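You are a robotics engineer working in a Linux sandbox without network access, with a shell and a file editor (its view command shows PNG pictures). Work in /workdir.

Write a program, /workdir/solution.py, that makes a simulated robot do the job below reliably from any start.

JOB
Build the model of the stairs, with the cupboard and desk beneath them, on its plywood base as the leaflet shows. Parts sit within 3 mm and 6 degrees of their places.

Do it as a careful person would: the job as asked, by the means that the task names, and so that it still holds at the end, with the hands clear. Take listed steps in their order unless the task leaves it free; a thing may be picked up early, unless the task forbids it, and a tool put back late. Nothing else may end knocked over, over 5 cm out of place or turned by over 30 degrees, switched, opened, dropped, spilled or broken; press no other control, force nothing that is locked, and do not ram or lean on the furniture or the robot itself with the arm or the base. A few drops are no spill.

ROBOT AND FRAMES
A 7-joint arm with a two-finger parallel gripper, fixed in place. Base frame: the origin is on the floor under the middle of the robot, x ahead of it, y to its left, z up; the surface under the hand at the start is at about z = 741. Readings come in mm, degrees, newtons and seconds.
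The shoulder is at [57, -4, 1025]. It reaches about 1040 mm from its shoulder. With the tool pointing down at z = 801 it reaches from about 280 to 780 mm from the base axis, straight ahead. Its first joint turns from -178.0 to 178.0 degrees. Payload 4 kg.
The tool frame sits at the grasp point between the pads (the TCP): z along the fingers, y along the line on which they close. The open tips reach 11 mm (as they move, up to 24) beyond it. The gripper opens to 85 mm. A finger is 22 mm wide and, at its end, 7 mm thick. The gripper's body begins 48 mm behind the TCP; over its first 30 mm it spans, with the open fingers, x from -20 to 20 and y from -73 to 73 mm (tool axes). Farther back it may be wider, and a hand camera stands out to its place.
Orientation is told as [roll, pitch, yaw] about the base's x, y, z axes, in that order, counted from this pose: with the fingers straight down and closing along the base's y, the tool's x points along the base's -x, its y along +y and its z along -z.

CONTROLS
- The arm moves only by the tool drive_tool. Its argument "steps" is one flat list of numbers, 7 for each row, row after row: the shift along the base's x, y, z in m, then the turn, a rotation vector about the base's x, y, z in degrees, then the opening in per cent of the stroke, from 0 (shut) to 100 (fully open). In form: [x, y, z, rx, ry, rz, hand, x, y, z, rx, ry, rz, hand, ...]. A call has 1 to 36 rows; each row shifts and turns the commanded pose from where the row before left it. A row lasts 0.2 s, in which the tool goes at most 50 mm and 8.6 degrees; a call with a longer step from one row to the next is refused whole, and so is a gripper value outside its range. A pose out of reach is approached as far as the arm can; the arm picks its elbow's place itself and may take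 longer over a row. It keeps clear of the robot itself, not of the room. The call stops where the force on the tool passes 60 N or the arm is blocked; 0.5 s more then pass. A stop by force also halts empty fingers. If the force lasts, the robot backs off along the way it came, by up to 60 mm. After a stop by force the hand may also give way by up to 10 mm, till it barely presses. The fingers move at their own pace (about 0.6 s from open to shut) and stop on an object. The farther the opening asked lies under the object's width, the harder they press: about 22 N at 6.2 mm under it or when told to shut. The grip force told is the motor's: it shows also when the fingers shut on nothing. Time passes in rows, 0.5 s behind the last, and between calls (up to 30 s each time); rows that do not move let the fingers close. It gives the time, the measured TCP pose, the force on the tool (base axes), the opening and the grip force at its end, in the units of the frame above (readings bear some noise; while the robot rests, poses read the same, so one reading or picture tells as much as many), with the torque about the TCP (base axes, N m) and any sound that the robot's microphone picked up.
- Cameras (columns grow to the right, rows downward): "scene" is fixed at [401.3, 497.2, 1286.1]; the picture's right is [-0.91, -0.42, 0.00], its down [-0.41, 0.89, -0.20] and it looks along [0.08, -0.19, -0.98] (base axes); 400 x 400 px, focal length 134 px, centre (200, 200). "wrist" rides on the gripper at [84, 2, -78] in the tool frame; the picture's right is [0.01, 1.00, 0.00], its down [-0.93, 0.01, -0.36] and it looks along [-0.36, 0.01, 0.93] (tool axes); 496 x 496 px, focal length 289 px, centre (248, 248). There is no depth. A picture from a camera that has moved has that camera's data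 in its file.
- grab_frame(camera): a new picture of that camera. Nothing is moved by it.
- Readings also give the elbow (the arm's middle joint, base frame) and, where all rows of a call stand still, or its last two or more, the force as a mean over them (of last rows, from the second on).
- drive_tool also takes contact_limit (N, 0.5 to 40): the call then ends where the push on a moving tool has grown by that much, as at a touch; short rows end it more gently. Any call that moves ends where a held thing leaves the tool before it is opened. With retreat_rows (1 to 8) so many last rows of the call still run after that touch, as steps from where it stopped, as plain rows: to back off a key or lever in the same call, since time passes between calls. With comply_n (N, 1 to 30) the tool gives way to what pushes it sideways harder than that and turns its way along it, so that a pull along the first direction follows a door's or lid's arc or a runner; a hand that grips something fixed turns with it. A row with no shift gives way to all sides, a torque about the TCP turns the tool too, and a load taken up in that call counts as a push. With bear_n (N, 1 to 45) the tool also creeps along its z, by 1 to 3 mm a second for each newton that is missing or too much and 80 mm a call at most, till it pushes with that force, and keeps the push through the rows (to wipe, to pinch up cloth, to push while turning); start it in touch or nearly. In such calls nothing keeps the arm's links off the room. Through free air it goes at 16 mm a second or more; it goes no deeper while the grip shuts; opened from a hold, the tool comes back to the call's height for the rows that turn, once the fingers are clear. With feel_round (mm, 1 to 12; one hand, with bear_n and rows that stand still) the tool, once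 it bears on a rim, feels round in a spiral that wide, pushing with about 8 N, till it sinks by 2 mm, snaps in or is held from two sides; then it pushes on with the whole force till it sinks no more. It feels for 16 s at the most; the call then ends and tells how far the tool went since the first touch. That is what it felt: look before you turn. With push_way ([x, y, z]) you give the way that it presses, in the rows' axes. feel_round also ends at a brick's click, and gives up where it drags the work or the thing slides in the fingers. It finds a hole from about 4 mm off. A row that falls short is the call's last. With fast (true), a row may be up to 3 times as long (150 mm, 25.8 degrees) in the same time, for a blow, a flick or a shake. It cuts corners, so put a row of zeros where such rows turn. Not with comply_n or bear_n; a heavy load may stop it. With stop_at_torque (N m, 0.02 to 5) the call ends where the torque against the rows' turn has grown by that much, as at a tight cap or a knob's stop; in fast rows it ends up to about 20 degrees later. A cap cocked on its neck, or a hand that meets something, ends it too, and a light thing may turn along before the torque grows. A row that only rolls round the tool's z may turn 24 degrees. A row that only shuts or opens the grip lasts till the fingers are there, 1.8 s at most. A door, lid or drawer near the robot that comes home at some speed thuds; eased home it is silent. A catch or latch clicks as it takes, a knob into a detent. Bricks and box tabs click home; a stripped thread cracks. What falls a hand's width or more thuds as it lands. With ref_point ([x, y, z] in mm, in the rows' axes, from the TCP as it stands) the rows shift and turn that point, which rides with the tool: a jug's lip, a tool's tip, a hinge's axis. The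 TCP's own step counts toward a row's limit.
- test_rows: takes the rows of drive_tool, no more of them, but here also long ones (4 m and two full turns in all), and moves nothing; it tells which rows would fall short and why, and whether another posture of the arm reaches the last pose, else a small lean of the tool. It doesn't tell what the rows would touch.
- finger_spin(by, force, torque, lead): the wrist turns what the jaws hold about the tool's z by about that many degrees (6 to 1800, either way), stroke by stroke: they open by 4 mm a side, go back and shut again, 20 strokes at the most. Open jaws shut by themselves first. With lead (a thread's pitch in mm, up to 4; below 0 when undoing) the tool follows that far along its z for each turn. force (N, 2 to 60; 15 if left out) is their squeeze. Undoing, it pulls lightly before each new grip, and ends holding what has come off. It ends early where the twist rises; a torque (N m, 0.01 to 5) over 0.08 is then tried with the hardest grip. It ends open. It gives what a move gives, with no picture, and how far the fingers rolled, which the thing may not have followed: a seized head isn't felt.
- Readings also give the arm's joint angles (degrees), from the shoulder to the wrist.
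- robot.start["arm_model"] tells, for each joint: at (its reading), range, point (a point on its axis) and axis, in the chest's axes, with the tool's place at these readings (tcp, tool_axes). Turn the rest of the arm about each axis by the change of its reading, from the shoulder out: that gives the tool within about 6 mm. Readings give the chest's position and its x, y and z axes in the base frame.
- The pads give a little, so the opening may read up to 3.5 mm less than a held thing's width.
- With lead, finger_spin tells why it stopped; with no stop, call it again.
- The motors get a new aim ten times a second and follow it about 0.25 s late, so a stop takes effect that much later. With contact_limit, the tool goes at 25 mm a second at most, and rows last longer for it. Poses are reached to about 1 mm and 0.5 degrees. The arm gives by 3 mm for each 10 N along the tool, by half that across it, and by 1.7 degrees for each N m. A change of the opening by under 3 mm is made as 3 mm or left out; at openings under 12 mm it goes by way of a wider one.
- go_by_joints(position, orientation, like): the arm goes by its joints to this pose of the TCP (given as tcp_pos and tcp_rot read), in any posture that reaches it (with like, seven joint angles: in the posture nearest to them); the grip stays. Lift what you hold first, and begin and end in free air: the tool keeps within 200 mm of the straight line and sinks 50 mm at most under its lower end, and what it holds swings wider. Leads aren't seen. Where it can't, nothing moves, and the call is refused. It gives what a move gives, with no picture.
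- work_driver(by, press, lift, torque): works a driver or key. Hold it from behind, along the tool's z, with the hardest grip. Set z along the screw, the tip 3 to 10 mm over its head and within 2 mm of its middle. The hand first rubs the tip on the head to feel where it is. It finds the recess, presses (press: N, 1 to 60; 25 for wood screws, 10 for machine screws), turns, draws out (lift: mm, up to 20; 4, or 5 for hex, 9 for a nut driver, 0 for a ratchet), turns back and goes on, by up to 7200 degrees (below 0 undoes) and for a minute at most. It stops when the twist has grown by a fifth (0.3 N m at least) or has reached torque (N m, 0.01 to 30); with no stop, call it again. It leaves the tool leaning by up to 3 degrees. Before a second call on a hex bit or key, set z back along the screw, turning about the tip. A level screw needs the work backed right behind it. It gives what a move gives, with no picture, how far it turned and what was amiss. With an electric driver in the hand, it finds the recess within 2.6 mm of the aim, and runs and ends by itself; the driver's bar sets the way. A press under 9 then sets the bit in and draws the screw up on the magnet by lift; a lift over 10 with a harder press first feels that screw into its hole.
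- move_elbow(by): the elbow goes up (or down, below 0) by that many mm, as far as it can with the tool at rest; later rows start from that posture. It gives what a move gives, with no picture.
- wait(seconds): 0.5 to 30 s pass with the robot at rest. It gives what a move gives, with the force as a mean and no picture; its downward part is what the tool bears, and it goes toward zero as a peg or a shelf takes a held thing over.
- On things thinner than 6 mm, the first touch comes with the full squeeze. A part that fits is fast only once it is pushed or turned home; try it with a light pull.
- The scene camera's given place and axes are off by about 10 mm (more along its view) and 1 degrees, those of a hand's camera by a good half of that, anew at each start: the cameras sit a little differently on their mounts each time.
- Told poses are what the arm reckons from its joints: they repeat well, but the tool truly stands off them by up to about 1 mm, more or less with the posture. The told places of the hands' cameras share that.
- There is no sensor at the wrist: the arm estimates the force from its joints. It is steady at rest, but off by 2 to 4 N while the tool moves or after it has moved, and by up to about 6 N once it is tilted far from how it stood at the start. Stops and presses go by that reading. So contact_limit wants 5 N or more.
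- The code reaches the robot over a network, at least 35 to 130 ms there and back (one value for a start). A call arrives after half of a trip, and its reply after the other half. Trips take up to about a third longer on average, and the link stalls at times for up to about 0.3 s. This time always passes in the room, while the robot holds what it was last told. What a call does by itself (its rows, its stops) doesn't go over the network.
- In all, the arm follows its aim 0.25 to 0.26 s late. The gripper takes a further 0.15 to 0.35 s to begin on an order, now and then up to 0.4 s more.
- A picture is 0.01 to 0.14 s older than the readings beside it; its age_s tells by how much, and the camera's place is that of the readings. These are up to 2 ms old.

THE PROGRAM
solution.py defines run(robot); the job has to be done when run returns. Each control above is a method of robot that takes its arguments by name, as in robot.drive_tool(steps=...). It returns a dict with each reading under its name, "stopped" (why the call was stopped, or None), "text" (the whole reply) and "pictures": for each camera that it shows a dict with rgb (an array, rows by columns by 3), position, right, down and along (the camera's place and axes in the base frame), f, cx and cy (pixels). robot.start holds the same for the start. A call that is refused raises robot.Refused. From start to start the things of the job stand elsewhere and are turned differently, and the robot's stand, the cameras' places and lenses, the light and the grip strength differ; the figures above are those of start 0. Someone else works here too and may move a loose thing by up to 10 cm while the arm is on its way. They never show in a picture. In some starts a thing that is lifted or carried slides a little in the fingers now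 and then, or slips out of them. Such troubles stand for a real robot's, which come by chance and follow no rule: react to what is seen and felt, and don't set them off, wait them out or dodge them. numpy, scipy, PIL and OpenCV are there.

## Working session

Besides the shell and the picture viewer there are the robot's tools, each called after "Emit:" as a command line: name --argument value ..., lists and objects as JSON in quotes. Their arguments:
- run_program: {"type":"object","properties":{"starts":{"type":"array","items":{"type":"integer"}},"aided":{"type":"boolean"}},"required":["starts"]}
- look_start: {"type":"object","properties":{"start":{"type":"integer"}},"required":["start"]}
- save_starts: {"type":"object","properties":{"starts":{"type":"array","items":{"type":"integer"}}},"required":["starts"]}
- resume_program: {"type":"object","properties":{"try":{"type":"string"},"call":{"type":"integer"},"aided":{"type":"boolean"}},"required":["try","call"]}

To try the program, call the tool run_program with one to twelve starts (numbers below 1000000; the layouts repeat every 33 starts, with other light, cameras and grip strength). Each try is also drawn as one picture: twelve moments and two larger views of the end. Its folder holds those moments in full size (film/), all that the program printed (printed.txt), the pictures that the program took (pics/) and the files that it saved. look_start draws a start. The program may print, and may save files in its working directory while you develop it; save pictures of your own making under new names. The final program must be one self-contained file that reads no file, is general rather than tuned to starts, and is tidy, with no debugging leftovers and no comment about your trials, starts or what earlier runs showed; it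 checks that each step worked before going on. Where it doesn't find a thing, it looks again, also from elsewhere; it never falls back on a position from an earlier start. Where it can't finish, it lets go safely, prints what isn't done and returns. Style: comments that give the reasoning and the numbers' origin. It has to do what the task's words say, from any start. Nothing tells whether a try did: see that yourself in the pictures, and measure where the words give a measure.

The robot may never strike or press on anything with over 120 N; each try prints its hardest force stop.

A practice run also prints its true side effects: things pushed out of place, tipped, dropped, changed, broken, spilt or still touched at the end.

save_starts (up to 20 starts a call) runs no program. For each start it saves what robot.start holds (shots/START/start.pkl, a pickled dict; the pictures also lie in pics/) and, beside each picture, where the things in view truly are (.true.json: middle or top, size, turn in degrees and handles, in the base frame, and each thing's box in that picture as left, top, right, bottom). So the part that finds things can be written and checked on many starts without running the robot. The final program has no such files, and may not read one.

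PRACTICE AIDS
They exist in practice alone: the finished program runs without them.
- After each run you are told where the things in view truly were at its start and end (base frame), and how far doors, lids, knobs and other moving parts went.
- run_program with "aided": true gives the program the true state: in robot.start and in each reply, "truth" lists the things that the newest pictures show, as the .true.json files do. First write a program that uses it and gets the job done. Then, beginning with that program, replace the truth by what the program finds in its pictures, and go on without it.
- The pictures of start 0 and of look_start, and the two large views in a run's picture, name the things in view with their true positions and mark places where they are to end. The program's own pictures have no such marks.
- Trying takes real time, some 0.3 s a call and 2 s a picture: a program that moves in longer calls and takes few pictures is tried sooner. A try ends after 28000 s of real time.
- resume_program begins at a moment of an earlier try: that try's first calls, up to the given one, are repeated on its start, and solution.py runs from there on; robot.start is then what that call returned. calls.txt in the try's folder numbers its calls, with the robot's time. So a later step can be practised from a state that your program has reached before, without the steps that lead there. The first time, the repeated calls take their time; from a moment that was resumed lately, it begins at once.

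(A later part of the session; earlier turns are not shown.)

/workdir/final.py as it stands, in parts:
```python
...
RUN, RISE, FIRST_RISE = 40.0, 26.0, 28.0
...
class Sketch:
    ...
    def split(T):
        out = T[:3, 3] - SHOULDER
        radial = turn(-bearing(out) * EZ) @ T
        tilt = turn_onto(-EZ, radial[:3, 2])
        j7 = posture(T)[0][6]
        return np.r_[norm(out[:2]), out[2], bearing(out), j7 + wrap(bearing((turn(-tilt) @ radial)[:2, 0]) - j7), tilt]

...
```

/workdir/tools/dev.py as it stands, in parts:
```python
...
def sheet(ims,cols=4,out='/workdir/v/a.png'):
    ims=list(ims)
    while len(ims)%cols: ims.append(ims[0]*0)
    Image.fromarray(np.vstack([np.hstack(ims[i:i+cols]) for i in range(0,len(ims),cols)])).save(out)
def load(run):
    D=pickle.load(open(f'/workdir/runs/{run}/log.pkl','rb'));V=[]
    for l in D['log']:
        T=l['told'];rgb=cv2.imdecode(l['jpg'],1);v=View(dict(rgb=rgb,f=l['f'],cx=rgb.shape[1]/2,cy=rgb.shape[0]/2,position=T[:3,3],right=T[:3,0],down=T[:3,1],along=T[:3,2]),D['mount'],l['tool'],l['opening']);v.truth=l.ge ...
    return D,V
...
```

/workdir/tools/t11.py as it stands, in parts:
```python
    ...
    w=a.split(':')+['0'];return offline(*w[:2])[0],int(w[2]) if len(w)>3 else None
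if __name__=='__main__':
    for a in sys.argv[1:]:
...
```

Emit:
run_program --starts '[20,21,22,23,24,25,26,27,28,29]'

```text
start 20: the program ran to its end; ended at 1530 s after 641 calls; force stops 0; side effects: none; picture: runs/037_start20/film.png
truly, at the start (base frame, mm): model cupboard middle [320.0, 655.0, 764.0], turned 78.0 degrees; model desk leg middle [307.0, 347.0, 763.0], turned -74.0 degrees; model desk well middle [195.0, 579.0, 743.0], turned -9.0 degrees; model desk lid middle [143.0, 392.0, 741.0], turned 115.0 degrees; wall string middle [290.0, 490.0, 818.0], turned 24.0 degrees; open string middle [340.0, 441.0, 818.0], turned 32.0 degrees; stair tread middle [524.0, 10.0, 749.0], turned 30.0 degrees; newel post middle [428.0, 5.0, 795.0], turned -58.0 degrees; stair tread middle [603.0, -102.0, 749.0], turned 36.0 degrees; stair tread middle [593.0, 74.0, 749.0], turned 18.0 degrees; stair tread middle [659.0, -51.0, 749.0], turned 44.0 degrees; stair tread middle [701.0, 171.0, 739.0], turned 50.0 degrees; stair tread middle [811.0, 24.0, 739.0], turned 47.0 degrees; newel post middle [453.0, -33.0, 795.0], turned -58.0 degrees; handrail middle [345.0, 171.0, 754.0], turned -100.0 degrees
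truly, at the end (base frame, mm): model cupboard middle [470.0, 276.0, 782.0], turned -58.0 degrees; model desk leg middle [520.0, 196.0, 773.0], turned -58.0 degrees; model desk lid middle [499.0, 224.0, 803.0], turned -57.0 degrees; wall string middle [506.0, 292.0, 828.0], turned -57.0 degrees; open string middle [439.0, 249.0, 825.0], turned -58.0 degrees; stair tread middle [461.0, 290.0, 829.0], turned -57.0 degrees; newel post middle [384.0, 335.0, 817.0], turned 32.0 degrees; stair tread middle [418.0, 356.0, 777.0], turned -57.0 degrees; baluster middle [470.0, 201.0, 915.0], turned 3.0 degrees; stair tread middle [439.0, 323.0, 803.0], turned -58.0 degrees; baluster middle [405.0, 302.0, 837.0], turned -12.0 degrees; stair tread middle [503.0, 222.0, 881.0], turned -58.0 degrees; baluster middle [427.0, 268.0, 863.0], turned -12.0 degrees; stair tread middle [525.0, 188.0, 907.0], turned 123.0 degrees; baluster middle [448.0, 234.0, 889.0], turned -12.0 degrees; stair tread middle [482.0, 256.0, 855.0], turned -57.0 degrees
Trouble: the cupboard slipped out of the fingers.
solution.py:217: RuntimeWarning: Mean of empty slice.
  self.balance = self.skin.mean(0)       # the centre of mass, near enough
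  ret = um.true_divide(
Trouble: the tread is not where it was.
Trouble: the tread slipped out of the fingers.
All parts are seen in their places.

start 21: the program ran to its end; ended at 1286 s after 548 calls; force stops 0; side effects: none; picture: runs/037_start21/film.png
truly, at the start (base frame, mm): model cupboard middle [263.0, 726.0, 772.0], turned -60.0 degrees; model desk leg middle [162.0, 503.0, 771.0], turned -29.0 degrees; model desk well middle [81.0, 777.0, 751.0], turned 32.0 degrees; model desk lid middle [-89.0, 550.0, 755.0], turned -165.0 degrees; wall string middle [148.0, 587.0, 828.0], turned -129.0 degrees; open string middle [105.0, 622.0, 826.0], turned -129.0 degrees; stair tread middle [413.0, 254.0, 755.0], turned 48.0 degrees; newel post middle [372.0, 203.0, 802.0], turned -39.0 degrees; stair tread middle [565.0, 151.0, 757.0], turned 48.0 degrees; baluster middle [440.0, 148.0, 796.0], turned -39.0 degrees; stair tread middle [491.0, 295.0, 757.0], turned 34.0 degrees; baluster middle [472.0, 123.0, 796.0], turned -39.0 degrees; stair tread middle [591.0, 223.0, 757.0], turned 42.0 degrees; baluster middle [503.0, 98.0, 796.0], turned -39.0 degrees; stair tread middle [550.0, 393.0, 757.0], turned 64.0 degrees; baluster middle [534.0, 73.0, 796.0], turned -39.0 degrees
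truly, at the end (base frame, mm): model cupboard middle [323.0, 472.0, 790.0], turned -39.0 degrees; model desk leg middle [397.0, 413.0, 781.0], turned 141.0 degrees; model desk lid middle [367.0, 433.0, 811.0], turned -38.0 degrees; wall string middle [354.0, 500.0, 835.0], turned -39.0 degrees; open string middle [303.0, 437.0, 833.0], turned -39.0 degrees; stair tread middle [405.0, 407.0, 915.0], turned -39.0 degrees; newel post middle [223.0, 501.0, 824.0], turned 36.0 degrees; stair tread middle [280.0, 507.0, 811.0], turned -39.0 degrees; baluster middle [349.0, 401.0, 922.0], turned 21.0 degrees; stair tread middle [311.0, 482.0, 837.0], turned -39.0 degrees; baluster middle [286.0, 451.0, 870.0], turned -8.0 degrees; stair tread middle [374.0, 432.0, 889.0], turned -39.0 degrees; baluster middle [317.0, 426.0, 896.0], turned 6.0 degrees; stair tread middle [343.0, 457.0, 863.0], turned -39.0 degrees; baluster middle [255.0, 476.0, 844.0], turned 6.0 degrees; stair tread middle [248.0, 532.0, 785.0], turned -39.0 degrees
solution.py:217: RuntimeWarning: Mean of empty slice.
  self.balance = self.skin.mean(0)       # the centre of mass, near enough
  ret = um.true_divide(
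All parts are seen in their places.

start 22: the program ran to its end; ended at 1019 s after 499 calls; force stops 0; side effects: none; picture: runs/037_start22/film.png
truly, at the start (base frame, mm): model cupboard middle [622.0, 331.0, 774.0], turned 80.0 degrees; model desk leg middle [351.0, 87.0, 773.0], turned -87.0 degrees; model desk well middle [515.0, 259.0, 753.0], turned -14.0 degrees; model desk lid middle [355.0, 261.0, 760.0], turned -108.0 degrees; wall string middle [511.0, 108.0, 831.0], turned -7.0 degrees; open string middle [517.0, 163.0, 828.0], turned -7.0 degrees; stair tread middle [392.0, -344.0, 759.0], turned -4.0 degrees; newel post middle [281.0, -451.0, 805.0], turned -97.0 degrees; stair tread middle [359.0, -470.0, 759.0], turned -5.0 degrees; stair tread middle [456.0, -337.0, 759.0], turned -7.0 degrees; stair tread middle [426.0, -461.0, 759.0], turned 1.0 degrees; stair tread middle [546.0, -342.0, 759.0], turned -17.0 degrees; stair tread middle [646.0, -459.0, 749.0], turned 10.0 degrees; newel post middle [286.0, -412.0, 805.0], turned -97.0 degrees; handrail middle [345.0, -75.0, 764.0], turned -120.0 degrees
truly, at the end (base frame, mm): model cupboard middle [505.0, -102.0, 793.0], turned -96.0 degrees; model desk leg middle [494.0, -196.0, 784.0], turned -97.0 degrees; model desk well middle [498.0, -161.0, 812.0], turned -97.0 degrees; model desk lid middle [495.0, -161.0, 814.0], turned -97.0 degrees; wall string middle [544.0, -112.0, 838.0], turned -97.0 degrees; open string middle [465.0, -103.0, 835.0], turned -97.0 degrees; stair tread middle [507.0, -86.0, 839.0], turned -96.0 degrees; newel post middle [477.0, -2.0, 827.0], turned 24.0 degrees; stair tread middle [502.0, -125.0, 865.0], turned -97.0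 degrees; baluster middle [458.0, -161.0, 925.0], turned -37.0 degrees; stair tread middle [516.0, -7.0, 787.0], turned -96.0 degrees; baluster middle [463.0, -121.0, 899.0], turned -52.0 degrees; stair tread middle [497.0, -165.0, 891.0], turned -96.0 degrees; baluster middle [467.0, -82.0, 873.0], turned -52.0 degrees; stair tread middle [512.0, -46.0, 813.0], turned -97.0 degrees; baluster middle [472.0, -42.0, 847.0], turned -37.0 degrees
All parts are seen in their places.

start 23: the program ran to its end; ended at 1300 s after 579 calls; force stops 0; side effects: none; picture: runs/037_start23/film.png
truly, at the start (base frame, mm): model cupboard middle [236.0, 778.0, 761.0], turned 4.0 degrees; model desk leg middle [227.0, 443.0, 760.0], turned -69.0 degrees; model desk well middle [156.0, 670.0, 740.0], turned -74.0 degrees; model desk lid middle [20.0, 635.0, 736.0], turned -177.0 degrees; wall string middle [255.0, 606.0, 818.0], turned 44.0 degrees; open string middle [293.0, 566.0, 815.0], turned 44.0 degrees; stair tread middle [549.0, 190.0, 746.0], turned 52.0 degrees; newel post middle [611.0, 6.0, 791.0], turned -46.0 degrees; stair tread middle [678.0, 88.0, 746.0], turned 45.0 degrees; baluster middle [498.0, 123.0, 785.0], turned -46.0 degrees; stair tread middle [621.0, 261.0, 746.0], turned 56.0 degrees; baluster middle [466.0, 156.0, 785.0], turned -46.0 degrees; stair tread middle [703.0, 163.0, 746.0], turned 41.0 degrees; baluster middle [583.0, 35.0, 785.0], turned -46.0 degrees; stair tread middle [738.0, 372.0, 736.0], turned 25.0 degrees; baluster middle [555.0, 64.0, 785.0], turned -46.0 degrees
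truly, at the end (base frame, mm): model cupboard middle [453.0, 430.0, 779.0], turned -46.0 degrees; model desk leg middle [519.0, 362.0, 770.0], turned -46.0 degrees; model desk lid middle [492.0, 385.0, 800.0], turned -46.0 degrees; wall string middle [486.0, 453.0, 825.0], turned -46.0 degrees; open string middle [428.0, 397.0, 822.0], turned -46.0 degrees; stair tread middle [386.0, 499.0, 774.0], turned -46.0 degrees; newel post middle [357.0, 471.0, 813.0], turned 63.0 degrees; stair tread middle [442.0, 441.0, 826.0], turned -46.0 degrees; baluster middle [468.0, 355.0, 911.0], turned 14.0 degrees; stair tread middle [469.0, 412.0, 852.0], turned -46.0 degrees; baluster middle [385.0, 441.0, 833.0], turned -16.0 degrees; stair tread middle [414.0, 470.0, 800.0], turned -46.0 degrees; baluster middle [413.0, 413.0, 859.0], turned 14.0 degrees; stair tread middle [525.0, 354.0, 904.0], turned 135.0 degrees; baluster middle [441.0, 384.0, 885.0], turned 14.0 degrees; stair tread middle [497.0, 383.0, 878.0], turned -45.0 degrees
solution.py:217: RuntimeWarning: Mean of empty slice.
  self.balance = self.skin.mean(0)       # the centre of mass, near enough
  ret = um.true_divide(
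All parts are seen in their places.

start 24: the program ran to its end; ended at 1228 s after 571 calls; force stops 0; side effects: none; picture: runs/037_start24/film.png
truly, at the start (base frame, mm): model cupboard middle [699.0, 383.0, 761.0], turned -180.0 degrees; model desk leg middle [361.0, 310.0, 760.0], turned -105.0 degrees; model desk well middle [407.0, 568.0, 740.0], turned 160.0 degrees; model desk lid middle [384.0, 424.0, 745.0], turned 15.0 degrees; wall string middle [533.0, 342.0, 818.0], turned -6.0 degrees; open string middle [527.0, 287.0, 815.0], turned -6.0 degrees; stair tread middle [395.0, -152.0, 746.0], turned -3.0 degrees; stair tread middle [381.0, -284.0, 746.0], turned -4.0 degrees; stair tread middle [497.0, -147.0, 746.0], turned -7.0 degrees; stair tread middle [447.0, -275.0, 746.0], turned -7.0 degrees; stair tread middle [608.0, -161.0, 741.0], turned -9.0 degrees; stair tread middle [512.0, -295.0, 746.0], turned 1.0 degrees; handrail middle [349.0, 74.0, 751.0], turned -131.0 degrees; stair model leaflet middle [808.0, 101.0, 866.0], turned -87.0 degrees
truly, at the end (base frame, mm): model cupboard middle [526.0, 77.0, 779.0], turned -95.0 degrees; model desk leg middle [516.0, -17.0, 770.0], turned -96.0 degrees; model desk well middle [520.0, 18.0, 798.0], turned 84.0 degrees; model desk lid middle [517.0, 18.0, 800.0], turned -96.0 degrees; wall string middle [565.0, 66.0, 825.0], turned -96.0 degrees; open string middle [485.0, 75.0, 822.0], turned -96.0 degrees; stair tread middle [523.0, 53.0, 852.0], turned -96.0 degrees; newel post middle [496.0, 177.0, 813.0], turned -5.0 degrees; stair tread middle [515.0, -27.0, 904.0], turned -96.0 degrees; baluster middle [492.0, 137.0, 833.0], turned -51.0 degrees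; stair tread middle [527.0, 93.0, 826.0], turned -96.0 degrees; baluster middle [484.0, 57.0, 885.0], turned -80.0 degrees; stair tread middle [519.0, 13.0, 878.0], turned -96.0 degrees; baluster middle [488.0, 97.0, 859.0], turned -36.0 degrees; stair tread middle [531.0, 132.0, 800.0], turned -96.0 degrees; baluster middle [480.0, 17.0, 911.0], turned -36.0 degrees
Trouble: the newel post slipped out of the fingers.
solution.py:217: RuntimeWarning: Mean of empty slice.
  self.balance = self.skin.mean(0)       # the centre of mass, near enough
  ret = um.true_divide(
Trouble: the handrail slipped out of the fingers.
All parts are seen in their places.

start 25: the program ran to its end; ended at 1557 s after 628 calls; force stops 0; side effects: none; picture: runs/037_start25/film.png
truly, at the start (base frame, mm): model cupboard middle [720.0, 333.0, 776.0], turned 25.0 degrees; model desk leg middle [286.0, 161.0, 775.0], turned -94.0 degrees; model desk well middle [577.0, 339.0, 755.0], turned -97.0 degrees; model desk lid middle [285.0, 311.0, 760.0], turned -95.0 degrees; wall string middle [470.0, 161.0, 833.0], turned -179.0 degrees; open string middle [453.0, 230.0, 827.0], turned -171.0 degrees; stair tread middle [387.0, -271.0, 761.0], turned -7.0 degrees; newel post middle [320.0, -303.0, 807.0], turned -89.0 degrees; stair tread middle [385.0, -456.0, 758.0], turned 0.0 degrees; stair tread middle [469.0, -284.0, 761.0], turned -7.0 degrees; stair tread middle [469.0, -412.0, 761.0], turned 14.0 degrees; stair tread middle [554.0, -267.0, 761.0], turned 23.0 degrees; stair tread middle [650.0, -426.0, 751.0], turned -2.0 degrees; newel post middle [323.0, -425.0, 807.0], turned -89.0 degrees; handrail middle [322.0, -83.0, 766.0], turned -118.0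 degrees; stair model leaflet middle [716.0, -121.0, 881.0], turned -82.0 degrees
truly, at the end (base frame, mm): model cupboard middle [494.0, -47.0, 794.0], turned -88.0 degrees; model desk leg middle [497.0, -141.0, 785.0], turned -89.0 degrees; model desk lid middle [493.0, -107.0, 815.0], turned -88.0 degrees; wall string middle [534.0, -52.0, 840.0], turned -89.0 degrees; open string middle [454.0, -54.0, 837.0], turned -89.0 degrees; stair tread middle [495.0, -111.0, 893.0], turned -89.0 degrees; newel post middle [457.0, -151.0, 959.0], turned -47.0 degrees; stair tread middle [496.0, -151.0, 919.0], turned 91.0 degrees; baluster middle [456.0, -111.0, 927.0], turned -39.0 degrees; stair tread middle [492.0, 49.0, 789.0], turned 91.0 degrees; baluster middle [455.0, -72.0, 901.0], turned -30.0 degrees; stair tread middle [493.0, 9.0, 815.0], turned -89.0 degrees; baluster middle [453.0, 8.0, 849.0], turned -44.0 degrees; stair tread middle [494.0, -31.0, 841.0], turned 91.0 degrees; baluster middle [453.0, -31.0, 875.0], turned -29.0 degrees; stair tread middle [495.0, -71.0, 867.0], turned -89.0 degrees
Trouble: the cupboard is not where it was.
solution.py:217: RuntimeWarning: Mean of empty slice.
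  self.balance = self.skin.mean(0)       # the centre of mass, near enough
  ret = um.true_divide(
All parts are seen in their places.

start 26: the program ran to its end; ended at 1965 s after 721 calls; force stops 0; side effects: sm post2 on the floor; picture: runs/037_start26/film.png
truly, at the start (base frame, mm): model cupboard middle [49.0, 836.0, 770.0], turned -98.0 degrees; model desk leg middle [121.0, 478.0, 769.0], turned 4.0 degrees; model desk well middle [13.0, 731.0, 749.0], turned -53.0 degrees; model desk lid middle [-34.0, 614.0, 755.0], turned -46.0 degrees; wall string middle [175.0, 630.0, 826.0], turned 44.0 degrees; open string middle [137.0, 669.0, 824.0], turned 44.0 degrees; stair tread middle [431.0, 261.0, 755.0], turned 45.0 degrees; newel post middle [413.0, 159.0, 800.0], turned -46.0 degrees; stair tread middle [528.0, 175.0, 755.0], turned 45.0 degrees; baluster middle [469.0, 101.0, 794.0], turned -46.0 degrees; stair tread middle [495.0, 306.0, 755.0], turned 29.0 degrees; baluster middle [383.0, 189.0, 794.0], turned -46.0 degrees; stair tread middle [599.0, 221.0, 755.0], turned 57.0 degrees; baluster middle [351.0, 221.0, 794.0], turned -46.0 degrees; stair tread middle [554.0, 377.0, 755.0], turned 34.0 degrees; baluster middle [441.0, 130.0, 794.0], turned -46.0 degrees
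truly, at the end (base frame, mm): wall string middle [368.0, 518.0, 833.0], turned -46.0 degrees; stair tread middle [324.0, 506.0, 835.0], turned -46.0 degrees; newel post middle [413.0, 159.0, 800.0], turned -46.0 degrees; stair tread middle [269.0, 563.0, 783.0], turned -46.0 degrees; baluster middle [296.0, 478.0, 868.0], turned 14.0 degrees; stair tread middle [296.0, 535.0, 809.0], turned -46.0 degrees; stair tread middle [352.0, 478.0, 861.0], turned -46.0 degrees; stair tread middle [408.0, 420.0, 913.0], turned -45.0 degrees; baluster middle [324.0, 450.0, 894.0], turned 12.0 degrees; stair tread middle [378.0, 452.0, 887.0], turned -51.0 degrees; newel post middle [497.0, 73.0, 800.0], turned -46.0 degrees; handrail middle [243.0, 355.0, 757.0], turned -102.0 degrees
Trouble: the tread slipped out of the fingers.
solution.py:217: RuntimeWarning: Mean of empty slice.
  self.balance = self.skin.mean(0)       # the centre of mass, near enough
  ret = um.true_divide(
Trouble: the tread slipped out of the fingers.
Trouble: the tread lies a little otherwise than it seemed to.
Trouble: the baluster does not go in.
Trouble: the baluster cannot be found.
Trouble: the baluster cannot be found.
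Trouble: the baluster cannot be found.
Trouble: the baluster cannot be found.
Stopped: the baluster could not be fitted.
Not done; still to be fitted: baluster, newel post, newel post, handrail.

start 27: the program ran to its end; ended at 1093 s after 521 calls; force stops 0; side effects: none; picture: runs/037_start27/film.png
truly, at the start (base frame, mm): model cupboard middle [479.0, 757.0, 778.0], turned -85.0 degrees; model desk leg middle [301.0, 388.0, 777.0], turned -46.0 degrees; model desk well middle [324.0, 678.0, 757.0], turned 6.0 degrees; model desk lid middle [107.0, 543.0, 761.0], turned -111.0 degrees; wall string middle [356.0, 471.0, 835.0], turned 31.0 degrees; open string middle [328.0, 518.0, 832.0], turned 31.0 degrees; stair tread middle [520.0, 59.0, 763.0], turned 25.0 degrees; newel post middle [431.0, 32.0, 808.0], turned -59.0 degrees; stair tread middle [581.0, -110.0, 759.0], turned 31.0 degrees; stair tread middle [587.0, 80.0, 763.0], turned 26.0 degrees; stair tread middle [639.0, -42.0, 763.0], turned 42.0 degrees; stair tread middle [659.0, 143.0, 763.0], turned 35.0 degrees; stair tread middle [749.0, 9.0, 763.0], turned 30.0 degrees; newel post middle [537.0, -147.0, 808.0], turned -59.0 degrees; handrail middle [335.0, 226.0, 768.0], turned -93.0 degrees
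truly, at the end (base frame, mm): model cupboard middle [480.0, 301.0, 796.0], turned -60.0 degrees; model desk leg middle [529.0, 220.0, 787.0], turned -59.0 degrees; model desk lid middle [508.0, 249.0, 817.0], turned -59.0 degrees; wall string middle [518.0, 317.0, 842.0], turned -59.0 degrees; open string middle [449.0, 276.0, 839.0], turned -59.0 degrees; stair tread middle [492.0, 281.0, 869.0], turned -59.0 degrees; newel post middle [499.0, 192.0, 960.0], turned -29.0 degrees; stair tread middle [533.0, 212.0, 921.0], turned -59.0 degrees; baluster middle [437.0, 295.0, 876.0], turned -29.0 degrees; stair tread middle [431.0, 384.0, 791.0], turned -59.0 degrees; baluster middle [417.0, 329.0, 850.0], turned -15.0 degrees; stair tread middle [451.0, 350.0, 817.0], turned -60.0 degrees; baluster middle [458.0, 261.0, 902.0], turned -14.0 degrees; stair tread middle [513.0, 247.0, 895.0], turned -60.0 degrees; baluster middle [478.0, 226.0, 928.0], turned 1.0 degrees; stair tread middle [472.0, 315.0, 843.0], turned -60.0 degrees
All parts are seen in their places.

start 28: the program ran to its end; ended at 1487 s after 618 calls; force stops 0; side effects: none; picture: runs/037_start28/film.png
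truly, at the start (base frame, mm): model cupboard middle [528.0, 633.0, 758.0], turned 68.0 degrees; model desk leg middle [480.0, 308.0, 757.0], turned -76.0 degrees; model desk well middle [790.0, 468.0, 737.0], turned -104.0 degrees; model desk lid middle [529.0, 521.0, 733.0], turned -67.0 degrees; wall string middle [577.0, 372.0, 815.0], turned -174.0 degrees; open string middle [549.0, 424.0, 809.0], turned -171.0 degrees; stair tread middle [529.0, -87.0, 741.0], turned 13.0 degrees; newel post middle [487.0, -265.0, 789.0], turned -84.0 degrees; stair tread middle [577.0, -213.0, 743.0], turned 6.0 degrees; baluster middle [473.0, -145.0, 783.0], turned -84.0 degrees; stair tread middle [615.0, -91.0, 743.0], turned 8.0 degrees; stair tread middle [669.0, -208.0, 743.0], turned 7.0 degrees; stair tread middle [698.0, -59.0, 743.0], turned 8.0 degrees; stair tread middle [729.0, -212.0, 743.0], turned 8.0 degrees; newel post middle [478.0, -185.0, 789.0], turned -84.0 degrees; handrail middle [442.0, 130.0, 748.0], turned -119.0 degrees
truly, at the end (base frame, mm): model cupboard middle [620.0, 167.0, 777.0], turned -84.0 degrees; model desk leg middle [630.0, 73.0, 767.0], turned 96.0 degrees; model desk well middle [626.0, 108.0, 796.0], turned -84.0 degrees; model desk lid middle [624.0, 107.0, 798.0], turned -84.0 degrees; wall string middle [660.0, 165.0, 822.0], turned -84.0 degrees; open string middle [581.0, 157.0, 819.0], turned -84.0 degrees; stair tread middle [631.0, 64.0, 901.0], turned -84.0 degrees; newel post middle [592.0, 59.0, 941.0], turned -37.0 degrees; stair tread middle [609.0, 262.0, 771.0], turned -84.0 degrees; baluster middle [587.0, 99.0, 909.0], turned -24.0 degrees; stair tread middle [614.0, 223.0, 797.0], turned -84.0 degrees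; baluster middle [578.0, 179.0, 857.0], turned -69.0 degrees; stair tread middle [618.0, 183.0, 823.0], turned -84.0 degrees; baluster middle [583.0, 139.0, 883.0], turned -24.0 degrees; stair tread middle [627.0, 103.0, 875.0], turned -84.0 degrees; baluster middle [574.0, 218.0, 831.0], turned -69.0 degrees
solution.py:217: RuntimeWarning: Mean of empty slice.
  self.balance = self.skin.mean(0)       # the centre of mass, near enough
  ret = um.true_divide(
Trouble: the handrail does not sit in its place.
All parts are seen in their places.

start 29: the program ran to its end; ended at 1239 s after 558 calls; force stops 0; side effects: none; picture: runs/037_start29/film.png
truly, at the start (base frame, mm): model cupboard middle [231.0, 725.0, 775.0], turned 40.0 degrees; model desk leg middle [248.0, 369.0, 774.0], turned -71.0 degrees; model desk well middle [487.0, 699.0, 754.0], turned 144.0 degrees; model desk lid middle [41.0, 576.0, 749.0], turned -113.0 degrees; wall string middle [321.0, 492.0, 831.0], turned 41.0 degrees; open string middle [285.0, 534.0, 829.0], turned 41.0 degrees; stair tread middle [551.0, 94.0, 760.0], turned 38.0 degrees; newel post middle [581.0, -54.0, 805.0], turned -49.0 degrees; stair tread middle [640.0, -5.0, 760.0], turned 39.0 degrees; baluster middle [529.0, 7.0, 799.0], turned -49.0 degrees; stair tread middle [612.0, 162.0, 760.0], turned 34.0 degrees; baluster middle [607.0, -84.0, 799.0], turned -49.0 degrees; stair tread middle [692.0, 55.0, 760.0], turned 43.0 degrees; baluster middle [471.0, 74.0, 799.0], turned -49.0 degrees; stair tread middle [692.0, 192.0, 760.0], turned 26.0 degrees; baluster middle [501.0, 39.0, 799.0], turned -49.0 degrees
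truly, at the end (base frame, mm): model cupboard middle [473.0, 347.0, 793.0], turned -49.0 degrees; model desk leg middle [535.0, 276.0, 784.0], turned -49.0 degrees; model desk lid middle [510.0, 301.0, 814.0], turned -49.0 degrees; wall string middle [508.0, 369.0, 838.0], turned -49.0 degrees; open string middle [447.0, 316.0, 836.0], turned -49.0 degrees; stair tread middle [463.0, 359.0, 840.0], turned -49.0 degrees; newel post middle [380.0, 393.0, 827.0], turned 69.0 degrees; stair tread middle [411.0, 420.0, 788.0], turned -49.0 degrees; baluster middle [485.0, 272.0, 925.0], turned 11.0 degrees; stair tread middle [515.0, 298.0, 892.0], turned -49.0 degrees; baluster middle [459.0, 302.0, 899.0], turned 11.0 degrees; stair tread middle [489.0, 329.0, 866.0], turned -49.0 degrees; baluster middle [406.0, 363.0, 847.0], turned -16.0 degrees; stair tread middle [437.0, 390.0, 814.0], turned -49.0 degrees; baluster middle [433.0, 333.0, 873.0], turned -19.0 degrees; stair tread middle [541.0, 268.0, 918.0], turned 131.0 degrees
solution.py:217: RuntimeWarning: Mean of empty slice.
  self.balance = self.skin.mean(0)       # the centre of mass, near enough
  ret = um.true_divide(
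All parts are seen in their places.
```

```bash
cd /workdir; ls runs/037_start26 runs/037_start26/film; ls runs/037_start26/pics | wc -l; ls runs/037_start26/pics | tail -4; tail -n +440 runs/037_start26/calls.txt | cut -c1-170 | head -120; cat tools/dev.py | head -80
```

```text
runs/037_start26:
calls.txt
film
film.png
pics
printed.txt
solution.py

runs/037_start26/film:
00_0s.png
01_41s.png
02_95s.png
03_180s.png
04_289s.png
05_403s.png
06_656s.png
07_926s.png
08_1149s.png
09_1374s.png
10_1717s.png
11_1965s.png
502
778_wrist.json
778_wrist.png
780_wrist.json
780_wrist.png
440 1078.7 s drive_tool
441 1078.8 s grab_frame
442 1080.7 s drive_tool
443 1080.8 s grab_frame
444 1082.6 s drive_tool
445 1087.0 s drive_tool
446 1087.8 s drive_tool
447 1089.4 s drive_tool
448 1091.0 s drive_tool
449 1091.1 s grab_frame
450 1096.7 s drive_tool
451 1098.5 s drive_tool
452 1098.5 s grab_frame
453 1100.4 s drive_tool
454 1104.7 s drive_tool
455 1104.8 s grab_frame
456 1107.2 s drive_tool
457 1109.0 s drive_tool
458 1109.8 s drive_tool
459 1116.2 s drive_tool
460 1116.2 s grab_frame
461 1123.3 s drive_tool
462 1123.4 s grab_frame
463 1125.5 s drive_tool
464 1125.5 s grab_frame
465 1127.5 s drive_tool
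466 1132.1 s drive_tool
467 1132.9 s drive_tool
468 1134.5 s drive_tool
469 1136.1 s drive_tool
470 1136.2 s grab_frame
471 1140.8 s drive_tool
472 1143.2 s drive_tool
473 1143.2 s grab_frame
474 1145.1 s drive_tool
475 1149.3 s drive_tool
476 1149.4 s grab_frame
477 1151.8 s drive_tool
478 1153.6 s drive_tool
479 1154.4 s drive_tool
480 1160.5 s drive_tool
481 1160.6 s grab_frame
482 1166.9 s drive_tool
483 1167.0 s grab_frame
484 1169.1 s drive_tool
485 1169.1 s grab_frame
486 1171.2 s drive_tool
487 1175.2 s drive_tool
488 1176.0 s drive_tool
489 1177.4 s drive_tool
490 1179.0 s drive_tool
491 1179.0 s grab_frame
492 1183.0 s drive_tool
493 1185.2 s drive_tool
494 1185.3 s grab_frame
495 1187.5 s drive_tool
496 1191.8 s drive_tool
497 1191.8 s grab_frame
498 1194.3 s drive_tool
499 1196.1 s drive_tool
500 1196.9 s drive_tool
501 1203.1 s drive_tool
502 1203.2 s grab_frame
503 1205.3 s drive_tool
504 1205.4 s grab_frame
505 1207.5 s drive_tool
506 1207.6 s grab_frame
507 1216.4 s drive_tool
508 1216.5 s grab_frame
509 1218.5 s drive_tool
510 1218.6 s grab_frame
511 1220.5 s drive_tool
512 1223.8 s drive_tool
513 1225.9 s drive_tool
514 1242.6 s drive_tool
515 1243.6 s drive_tool
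516 1243.7 s grab_frame
517 1245.7 s drive_tool
518 1249.3 s drive_tool
519 1251.3 s drive_tool
520 1268.0 s drive_tool
521 1269.0 s drive_tool
522 1269.1 s grab_frame
523 1271.2 s drive_tool
524 1275.3 s drive_tool
525 1277.3 s drive_tool
526 1294.2 s drive_tool
527 1295.1 s drive_tool
528 1301.6 s drive_tool
529 1303.0 s drive_tool
530 1305.7 s drive_tool
531 1307.7 s drive_tool
532 1307.7 s grab_frame
533 1311.5 s drive_tool
534 1311.6 s grab_frame
535 1314.9 s drive_tool
536 1314.9 s grab_frame
537 1341.9 s drive_tool
538 1343.5 s move_elbow
539 1343.6 s grab_frame
540 1346.2 s drive_tool
541 1346.3 s grab_frame
542 1350.4 s drive_tool
543 1350.5 s grab_frame
544 1374.3 s drive_tool
545 1374.4 s grab_frame
546 1377.1 s drive_tool
547 1377.2 s grab_frame
548 1385.7 s drive_tool
549 1389.5 s drive_tool
550 1389.6 s grab_frame
551 1393.0 s drive_tool
552 1393.1 s grab_frame
553 1398.8 s drive_tool
554 1398.9 s grab_frame
555 1401.3 s drive_tool
556 1401.4 s grab_frame
557 1403.5 s drive_tool
558 1403.5 s grab_frame
559 1405.9 s drive_tool
import sys; sys.path.insert(0,'/workdir'); sys.path.insert(0,'/workdir/tools')
import pickle, json, time, os
from core import *
from PIL import Image
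np.set_printoptions(precision=2,suppress=True,linewidth=170)
def x1views():
    L=pickle.load(open('/workdir/data/x1j.pkl','rb'))
    m=twist(np.load('/workdir/data/x1_cal.npy'));V=[]
    for l in L:
        l['pic']['rgb']=cv2.imdecode(l['pic']['jpg'],1);V.append(View(l['pic'],m,pose(l['p'],l['R']),l['opening']))
    return V,m
def overlay(v,items,size=470,crop=True,blockers=(),label='',mask=False,pad=15,raw=False):
    uvs=[v.project(apply(T,v.outline(s,T,[b for b in blockers if b[1] is not T])[0])) for s,T in items]
    H=v.rgb.shape[0];a=np.vstack(uvs) if uvs else np.zeros((0,2))
    if crop and len(a): c=(a.min(0)+a.max(0))/2;h=(a.max(0)-a.min(0)).max()/2+pad
    else: c=np.array([H/2,H/2]);h=H/2
    k=size/(2*h);M=np.array([[k,0,-(c[0]-h)*k],[0,k,-(c[1]-h)*k]])
    rgb=v.rgb.copy()
    if mask: rgb[...,2][v.free==0]=130
    im=cv2.warpAffine(rgb,M,(size,size),flags=cv2.INTER_CUBIC)
    for j,uv in enumerate([] if raw else uvs):
        for p in (uv-(c-h))*k: cv2.circle(im,tuple(int(round(q*8)) for q in p),6,[(0,255,255),(255,0,255),(255,0,0),(0,90,255),(0,255,0)][j%5],-1,cv2.LINE_AA,3)
    cv2.putText(im,label,(3,14),0,.45,(255,255,0),1);return im
def sheet(ims,cols=4,out='/workdir/v/a.png'):
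    ims=list(ims)
    while len(ims)%cols: ims.append(ims[0]*0)
    Image.fromarray(np.vstack([np.hstack(ims[i:i+cols]) for i in range(0,len(ims),cols)])).save(out)
def load(run):
    D=pickle.load(open(f'/workdir/runs/{run}/log.pkl','rb'));V=[]
    for l in D['log']:
        T=l['told'];rgb=cv2.imdecode(l['jpg'],1);v=View(dict(rgb=rgb,f=l['f'],cx=rgb.shape[1]/2,cy=rgb.shape[0]/2,position=T[:3,3],right=T[:3,0],down=T[:3,1],along=T[:3,2]),D['mount'],l['tool'],l['opening']);v.truth=l.get('truth');v.id=len(V);v.log=l;V.append(v)
    return D,V
ECHO[0]=True
def offline(run,name):
    D,V=load(run);c=D['check'][name]
    b=Builder.__new__(Builder);a=b.arm=Arm.__new__(Arm);b.parts=leaflet_steps()
    a.aim,a.grip,a.camera,a.mount=c['aim'],c['grip'],c['camera'],c['mount'];a.field=239.5/V[0].f;a.tool=a.aim;a.joints=posture(a.aim)[0];a.opening=a.grip;vars(b).update(c['own'])
    for p,(T,f) in zip(b.parts,c['parts']): p.pose,p.fitted=T,f
    b.held=None if c['held'] is None else b.parts[c['held']];b.unknown=[];b.tries=collections.Counter();b.handled=None;b.misses=0
    return b,D,V
```

View /workdir/runs/037_start26/film.png

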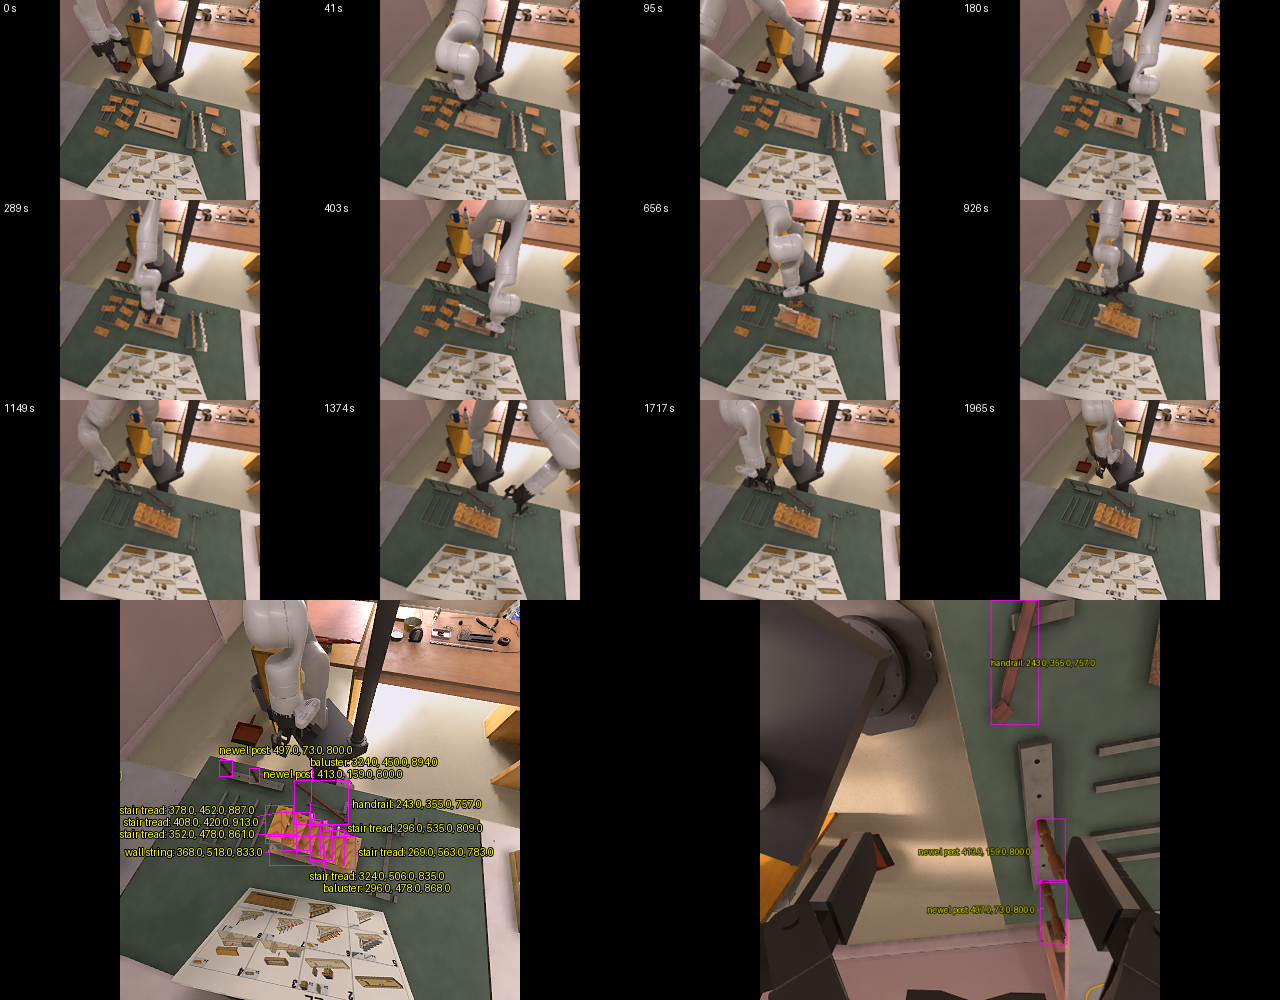

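```bash
cd /workdir; cat > tools/pv.py <<'E'
# pictures of a final-file run: python3 pv.py RUN first last [crop]
import sys,glob,os,json
from dev import *
def pics(run):
    return sorted(glob.glob(f'/workdir/runs/{run}/pics/*_wrist.png'),key=lambda f:int(os.path.basename(f).split('_')[0]))
def calls(run):
    return [l.split() for l in open(f'/workdir/runs/{run}/calls.txt')]
if __name__=='__main__':
    run=sys.argv[1];P=pics(run);G=[c for c in calls(run) if c[-1]=='grab_frame']
    print(len(P),len(G))
    G=G[len(G)-len(P):] if len(G)>=len(P) else [['0','0']]*(len(P)-len(G))+G
    ims=[]
    for f,g in zip(P,G):
        if int(sys.argv[2])<=int(g[0])<=int(sys.argv[3]):
            im=np.array(Image.open(f).convert('RGB'));im=cv2.resize(im,(496,496));cv2.putText(im,f'{os.path.basename(f)} call {g[0]} {g[1]}s',(3,14),0,.5,(255,255,0),1);ims.append(im)
    sheet(ims,4)
E
cd tools; python3 pv.py 037_start26 499 536; cat ../runs/037_start26/pics/780_wrist.json; ls ../runs/037_start26/pics | head
```

```text
249 249
{"position": [217.0, 285.2, 906.3], "right": [0.8501, 0.5262, -0.0224], "down": [0.4517, -0.7065, 0.5448], "along": [0.2708, -0.4732, -0.8383], "f": 322.0, "cx": 248.0, "cy": 248.0, "age_s": 0.026}000_scene.json
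000_scene.png
000_wrist.json
000_wrist.png
001_wrist.json
001_wrist.png
002_scene.json
002_scene.png
008_wrist.json
008_wrist.png
```

View /workdir/v/a.png

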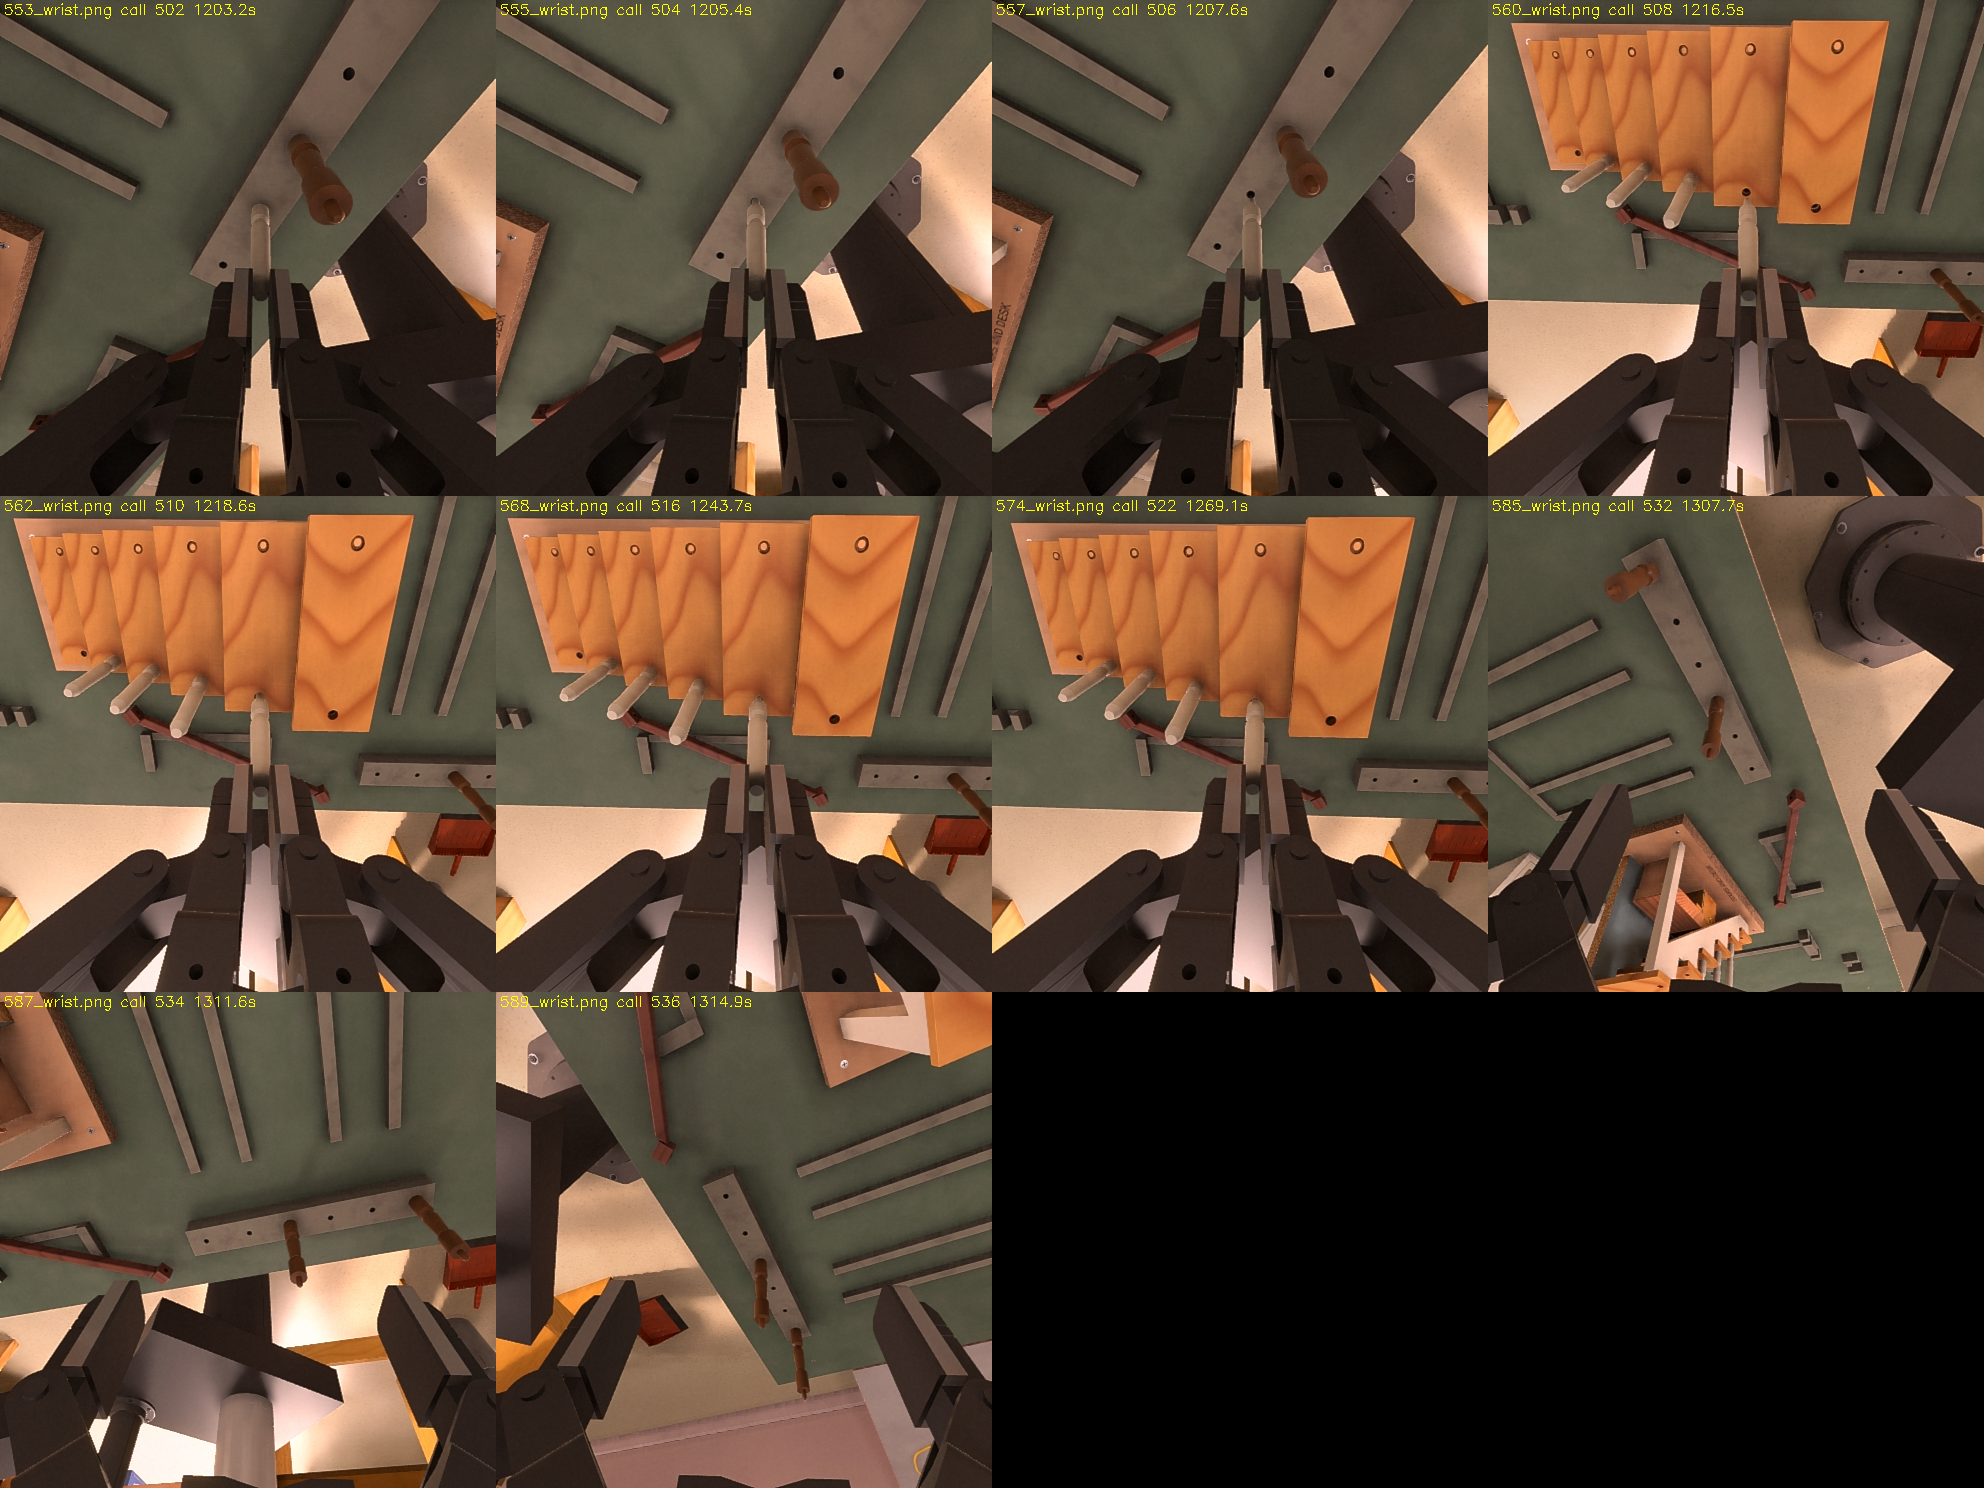

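```bash
cd /workdir/tools; python3 - <<'E'
from dev import *
import json
ims=[]
for n in (531,534,536,551,553,555,557,560,562,568,574):
    f=f'/workdir/runs/037_start26/pics/{n:03d}_wrist'
    if not os.path.exists(f+'.png'): print('no',n); continue
    im=np.array(Image.open(f+'.png').convert('RGB'))[165:325,180:340]
    im=cv2.resize(im,(480,480),interpolation=cv2.INTER_CUBIC);j=json.load(open(f+'.json'))
    cv2.putText(im,f'{n} {j["position"]}',(3,14),0,.5,(255,255,0),1);ims.append(im);print(n,j['position'],j['along'])
sheet(ims,4)
E
ls ../runs/037_start26/pics | grep png | sed -n '165,185p' | tr '\n' ' '
```

```text
no 531
534 [376.6, 508.0, 1044.6] [-0.3645, -0.3258, -0.8723]
536 [376.6, 508.1, 1031.9] [-0.3648, -0.3262, -0.872]
no 551
553 [460.6, 173.0, 936.5] [-0.4683, 0.1523, -0.8703]
555 [460.7, 172.7, 948.4] [-0.4683, 0.1522, -0.8704]
557 [460.5, 172.9, 960.4] [-0.4685, 0.1519, -0.8703]
560 [400.2, 474.3, 1088.8] [-0.352, -0.3105, -0.883]
562 [400.6, 475.1, 1075.4] [-0.3524, -0.311, -0.8827]
568 [399.9, 478.3, 1070.8] [-0.3539, -0.3146, -0.8808]
574 [400.1, 475.3, 1072.0] [-0.3536, -0.2965, -0.8872]
587_wrist.png 589_wrist.png 592_wrist.png 594_wrist.png 596_wrist.png 599_wrist.png 601_wrist.png 604_wrist.png 606_wrist.png 608_wrist.png 610_wrist.png 612_wrist.png 614_wrist.png 616_wrist.png 618_wrist.png 620_wrist.png 622_wrist.png 624_wrist.png 626_wrist.png 628_wrist.png 630_wrist.png 
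```

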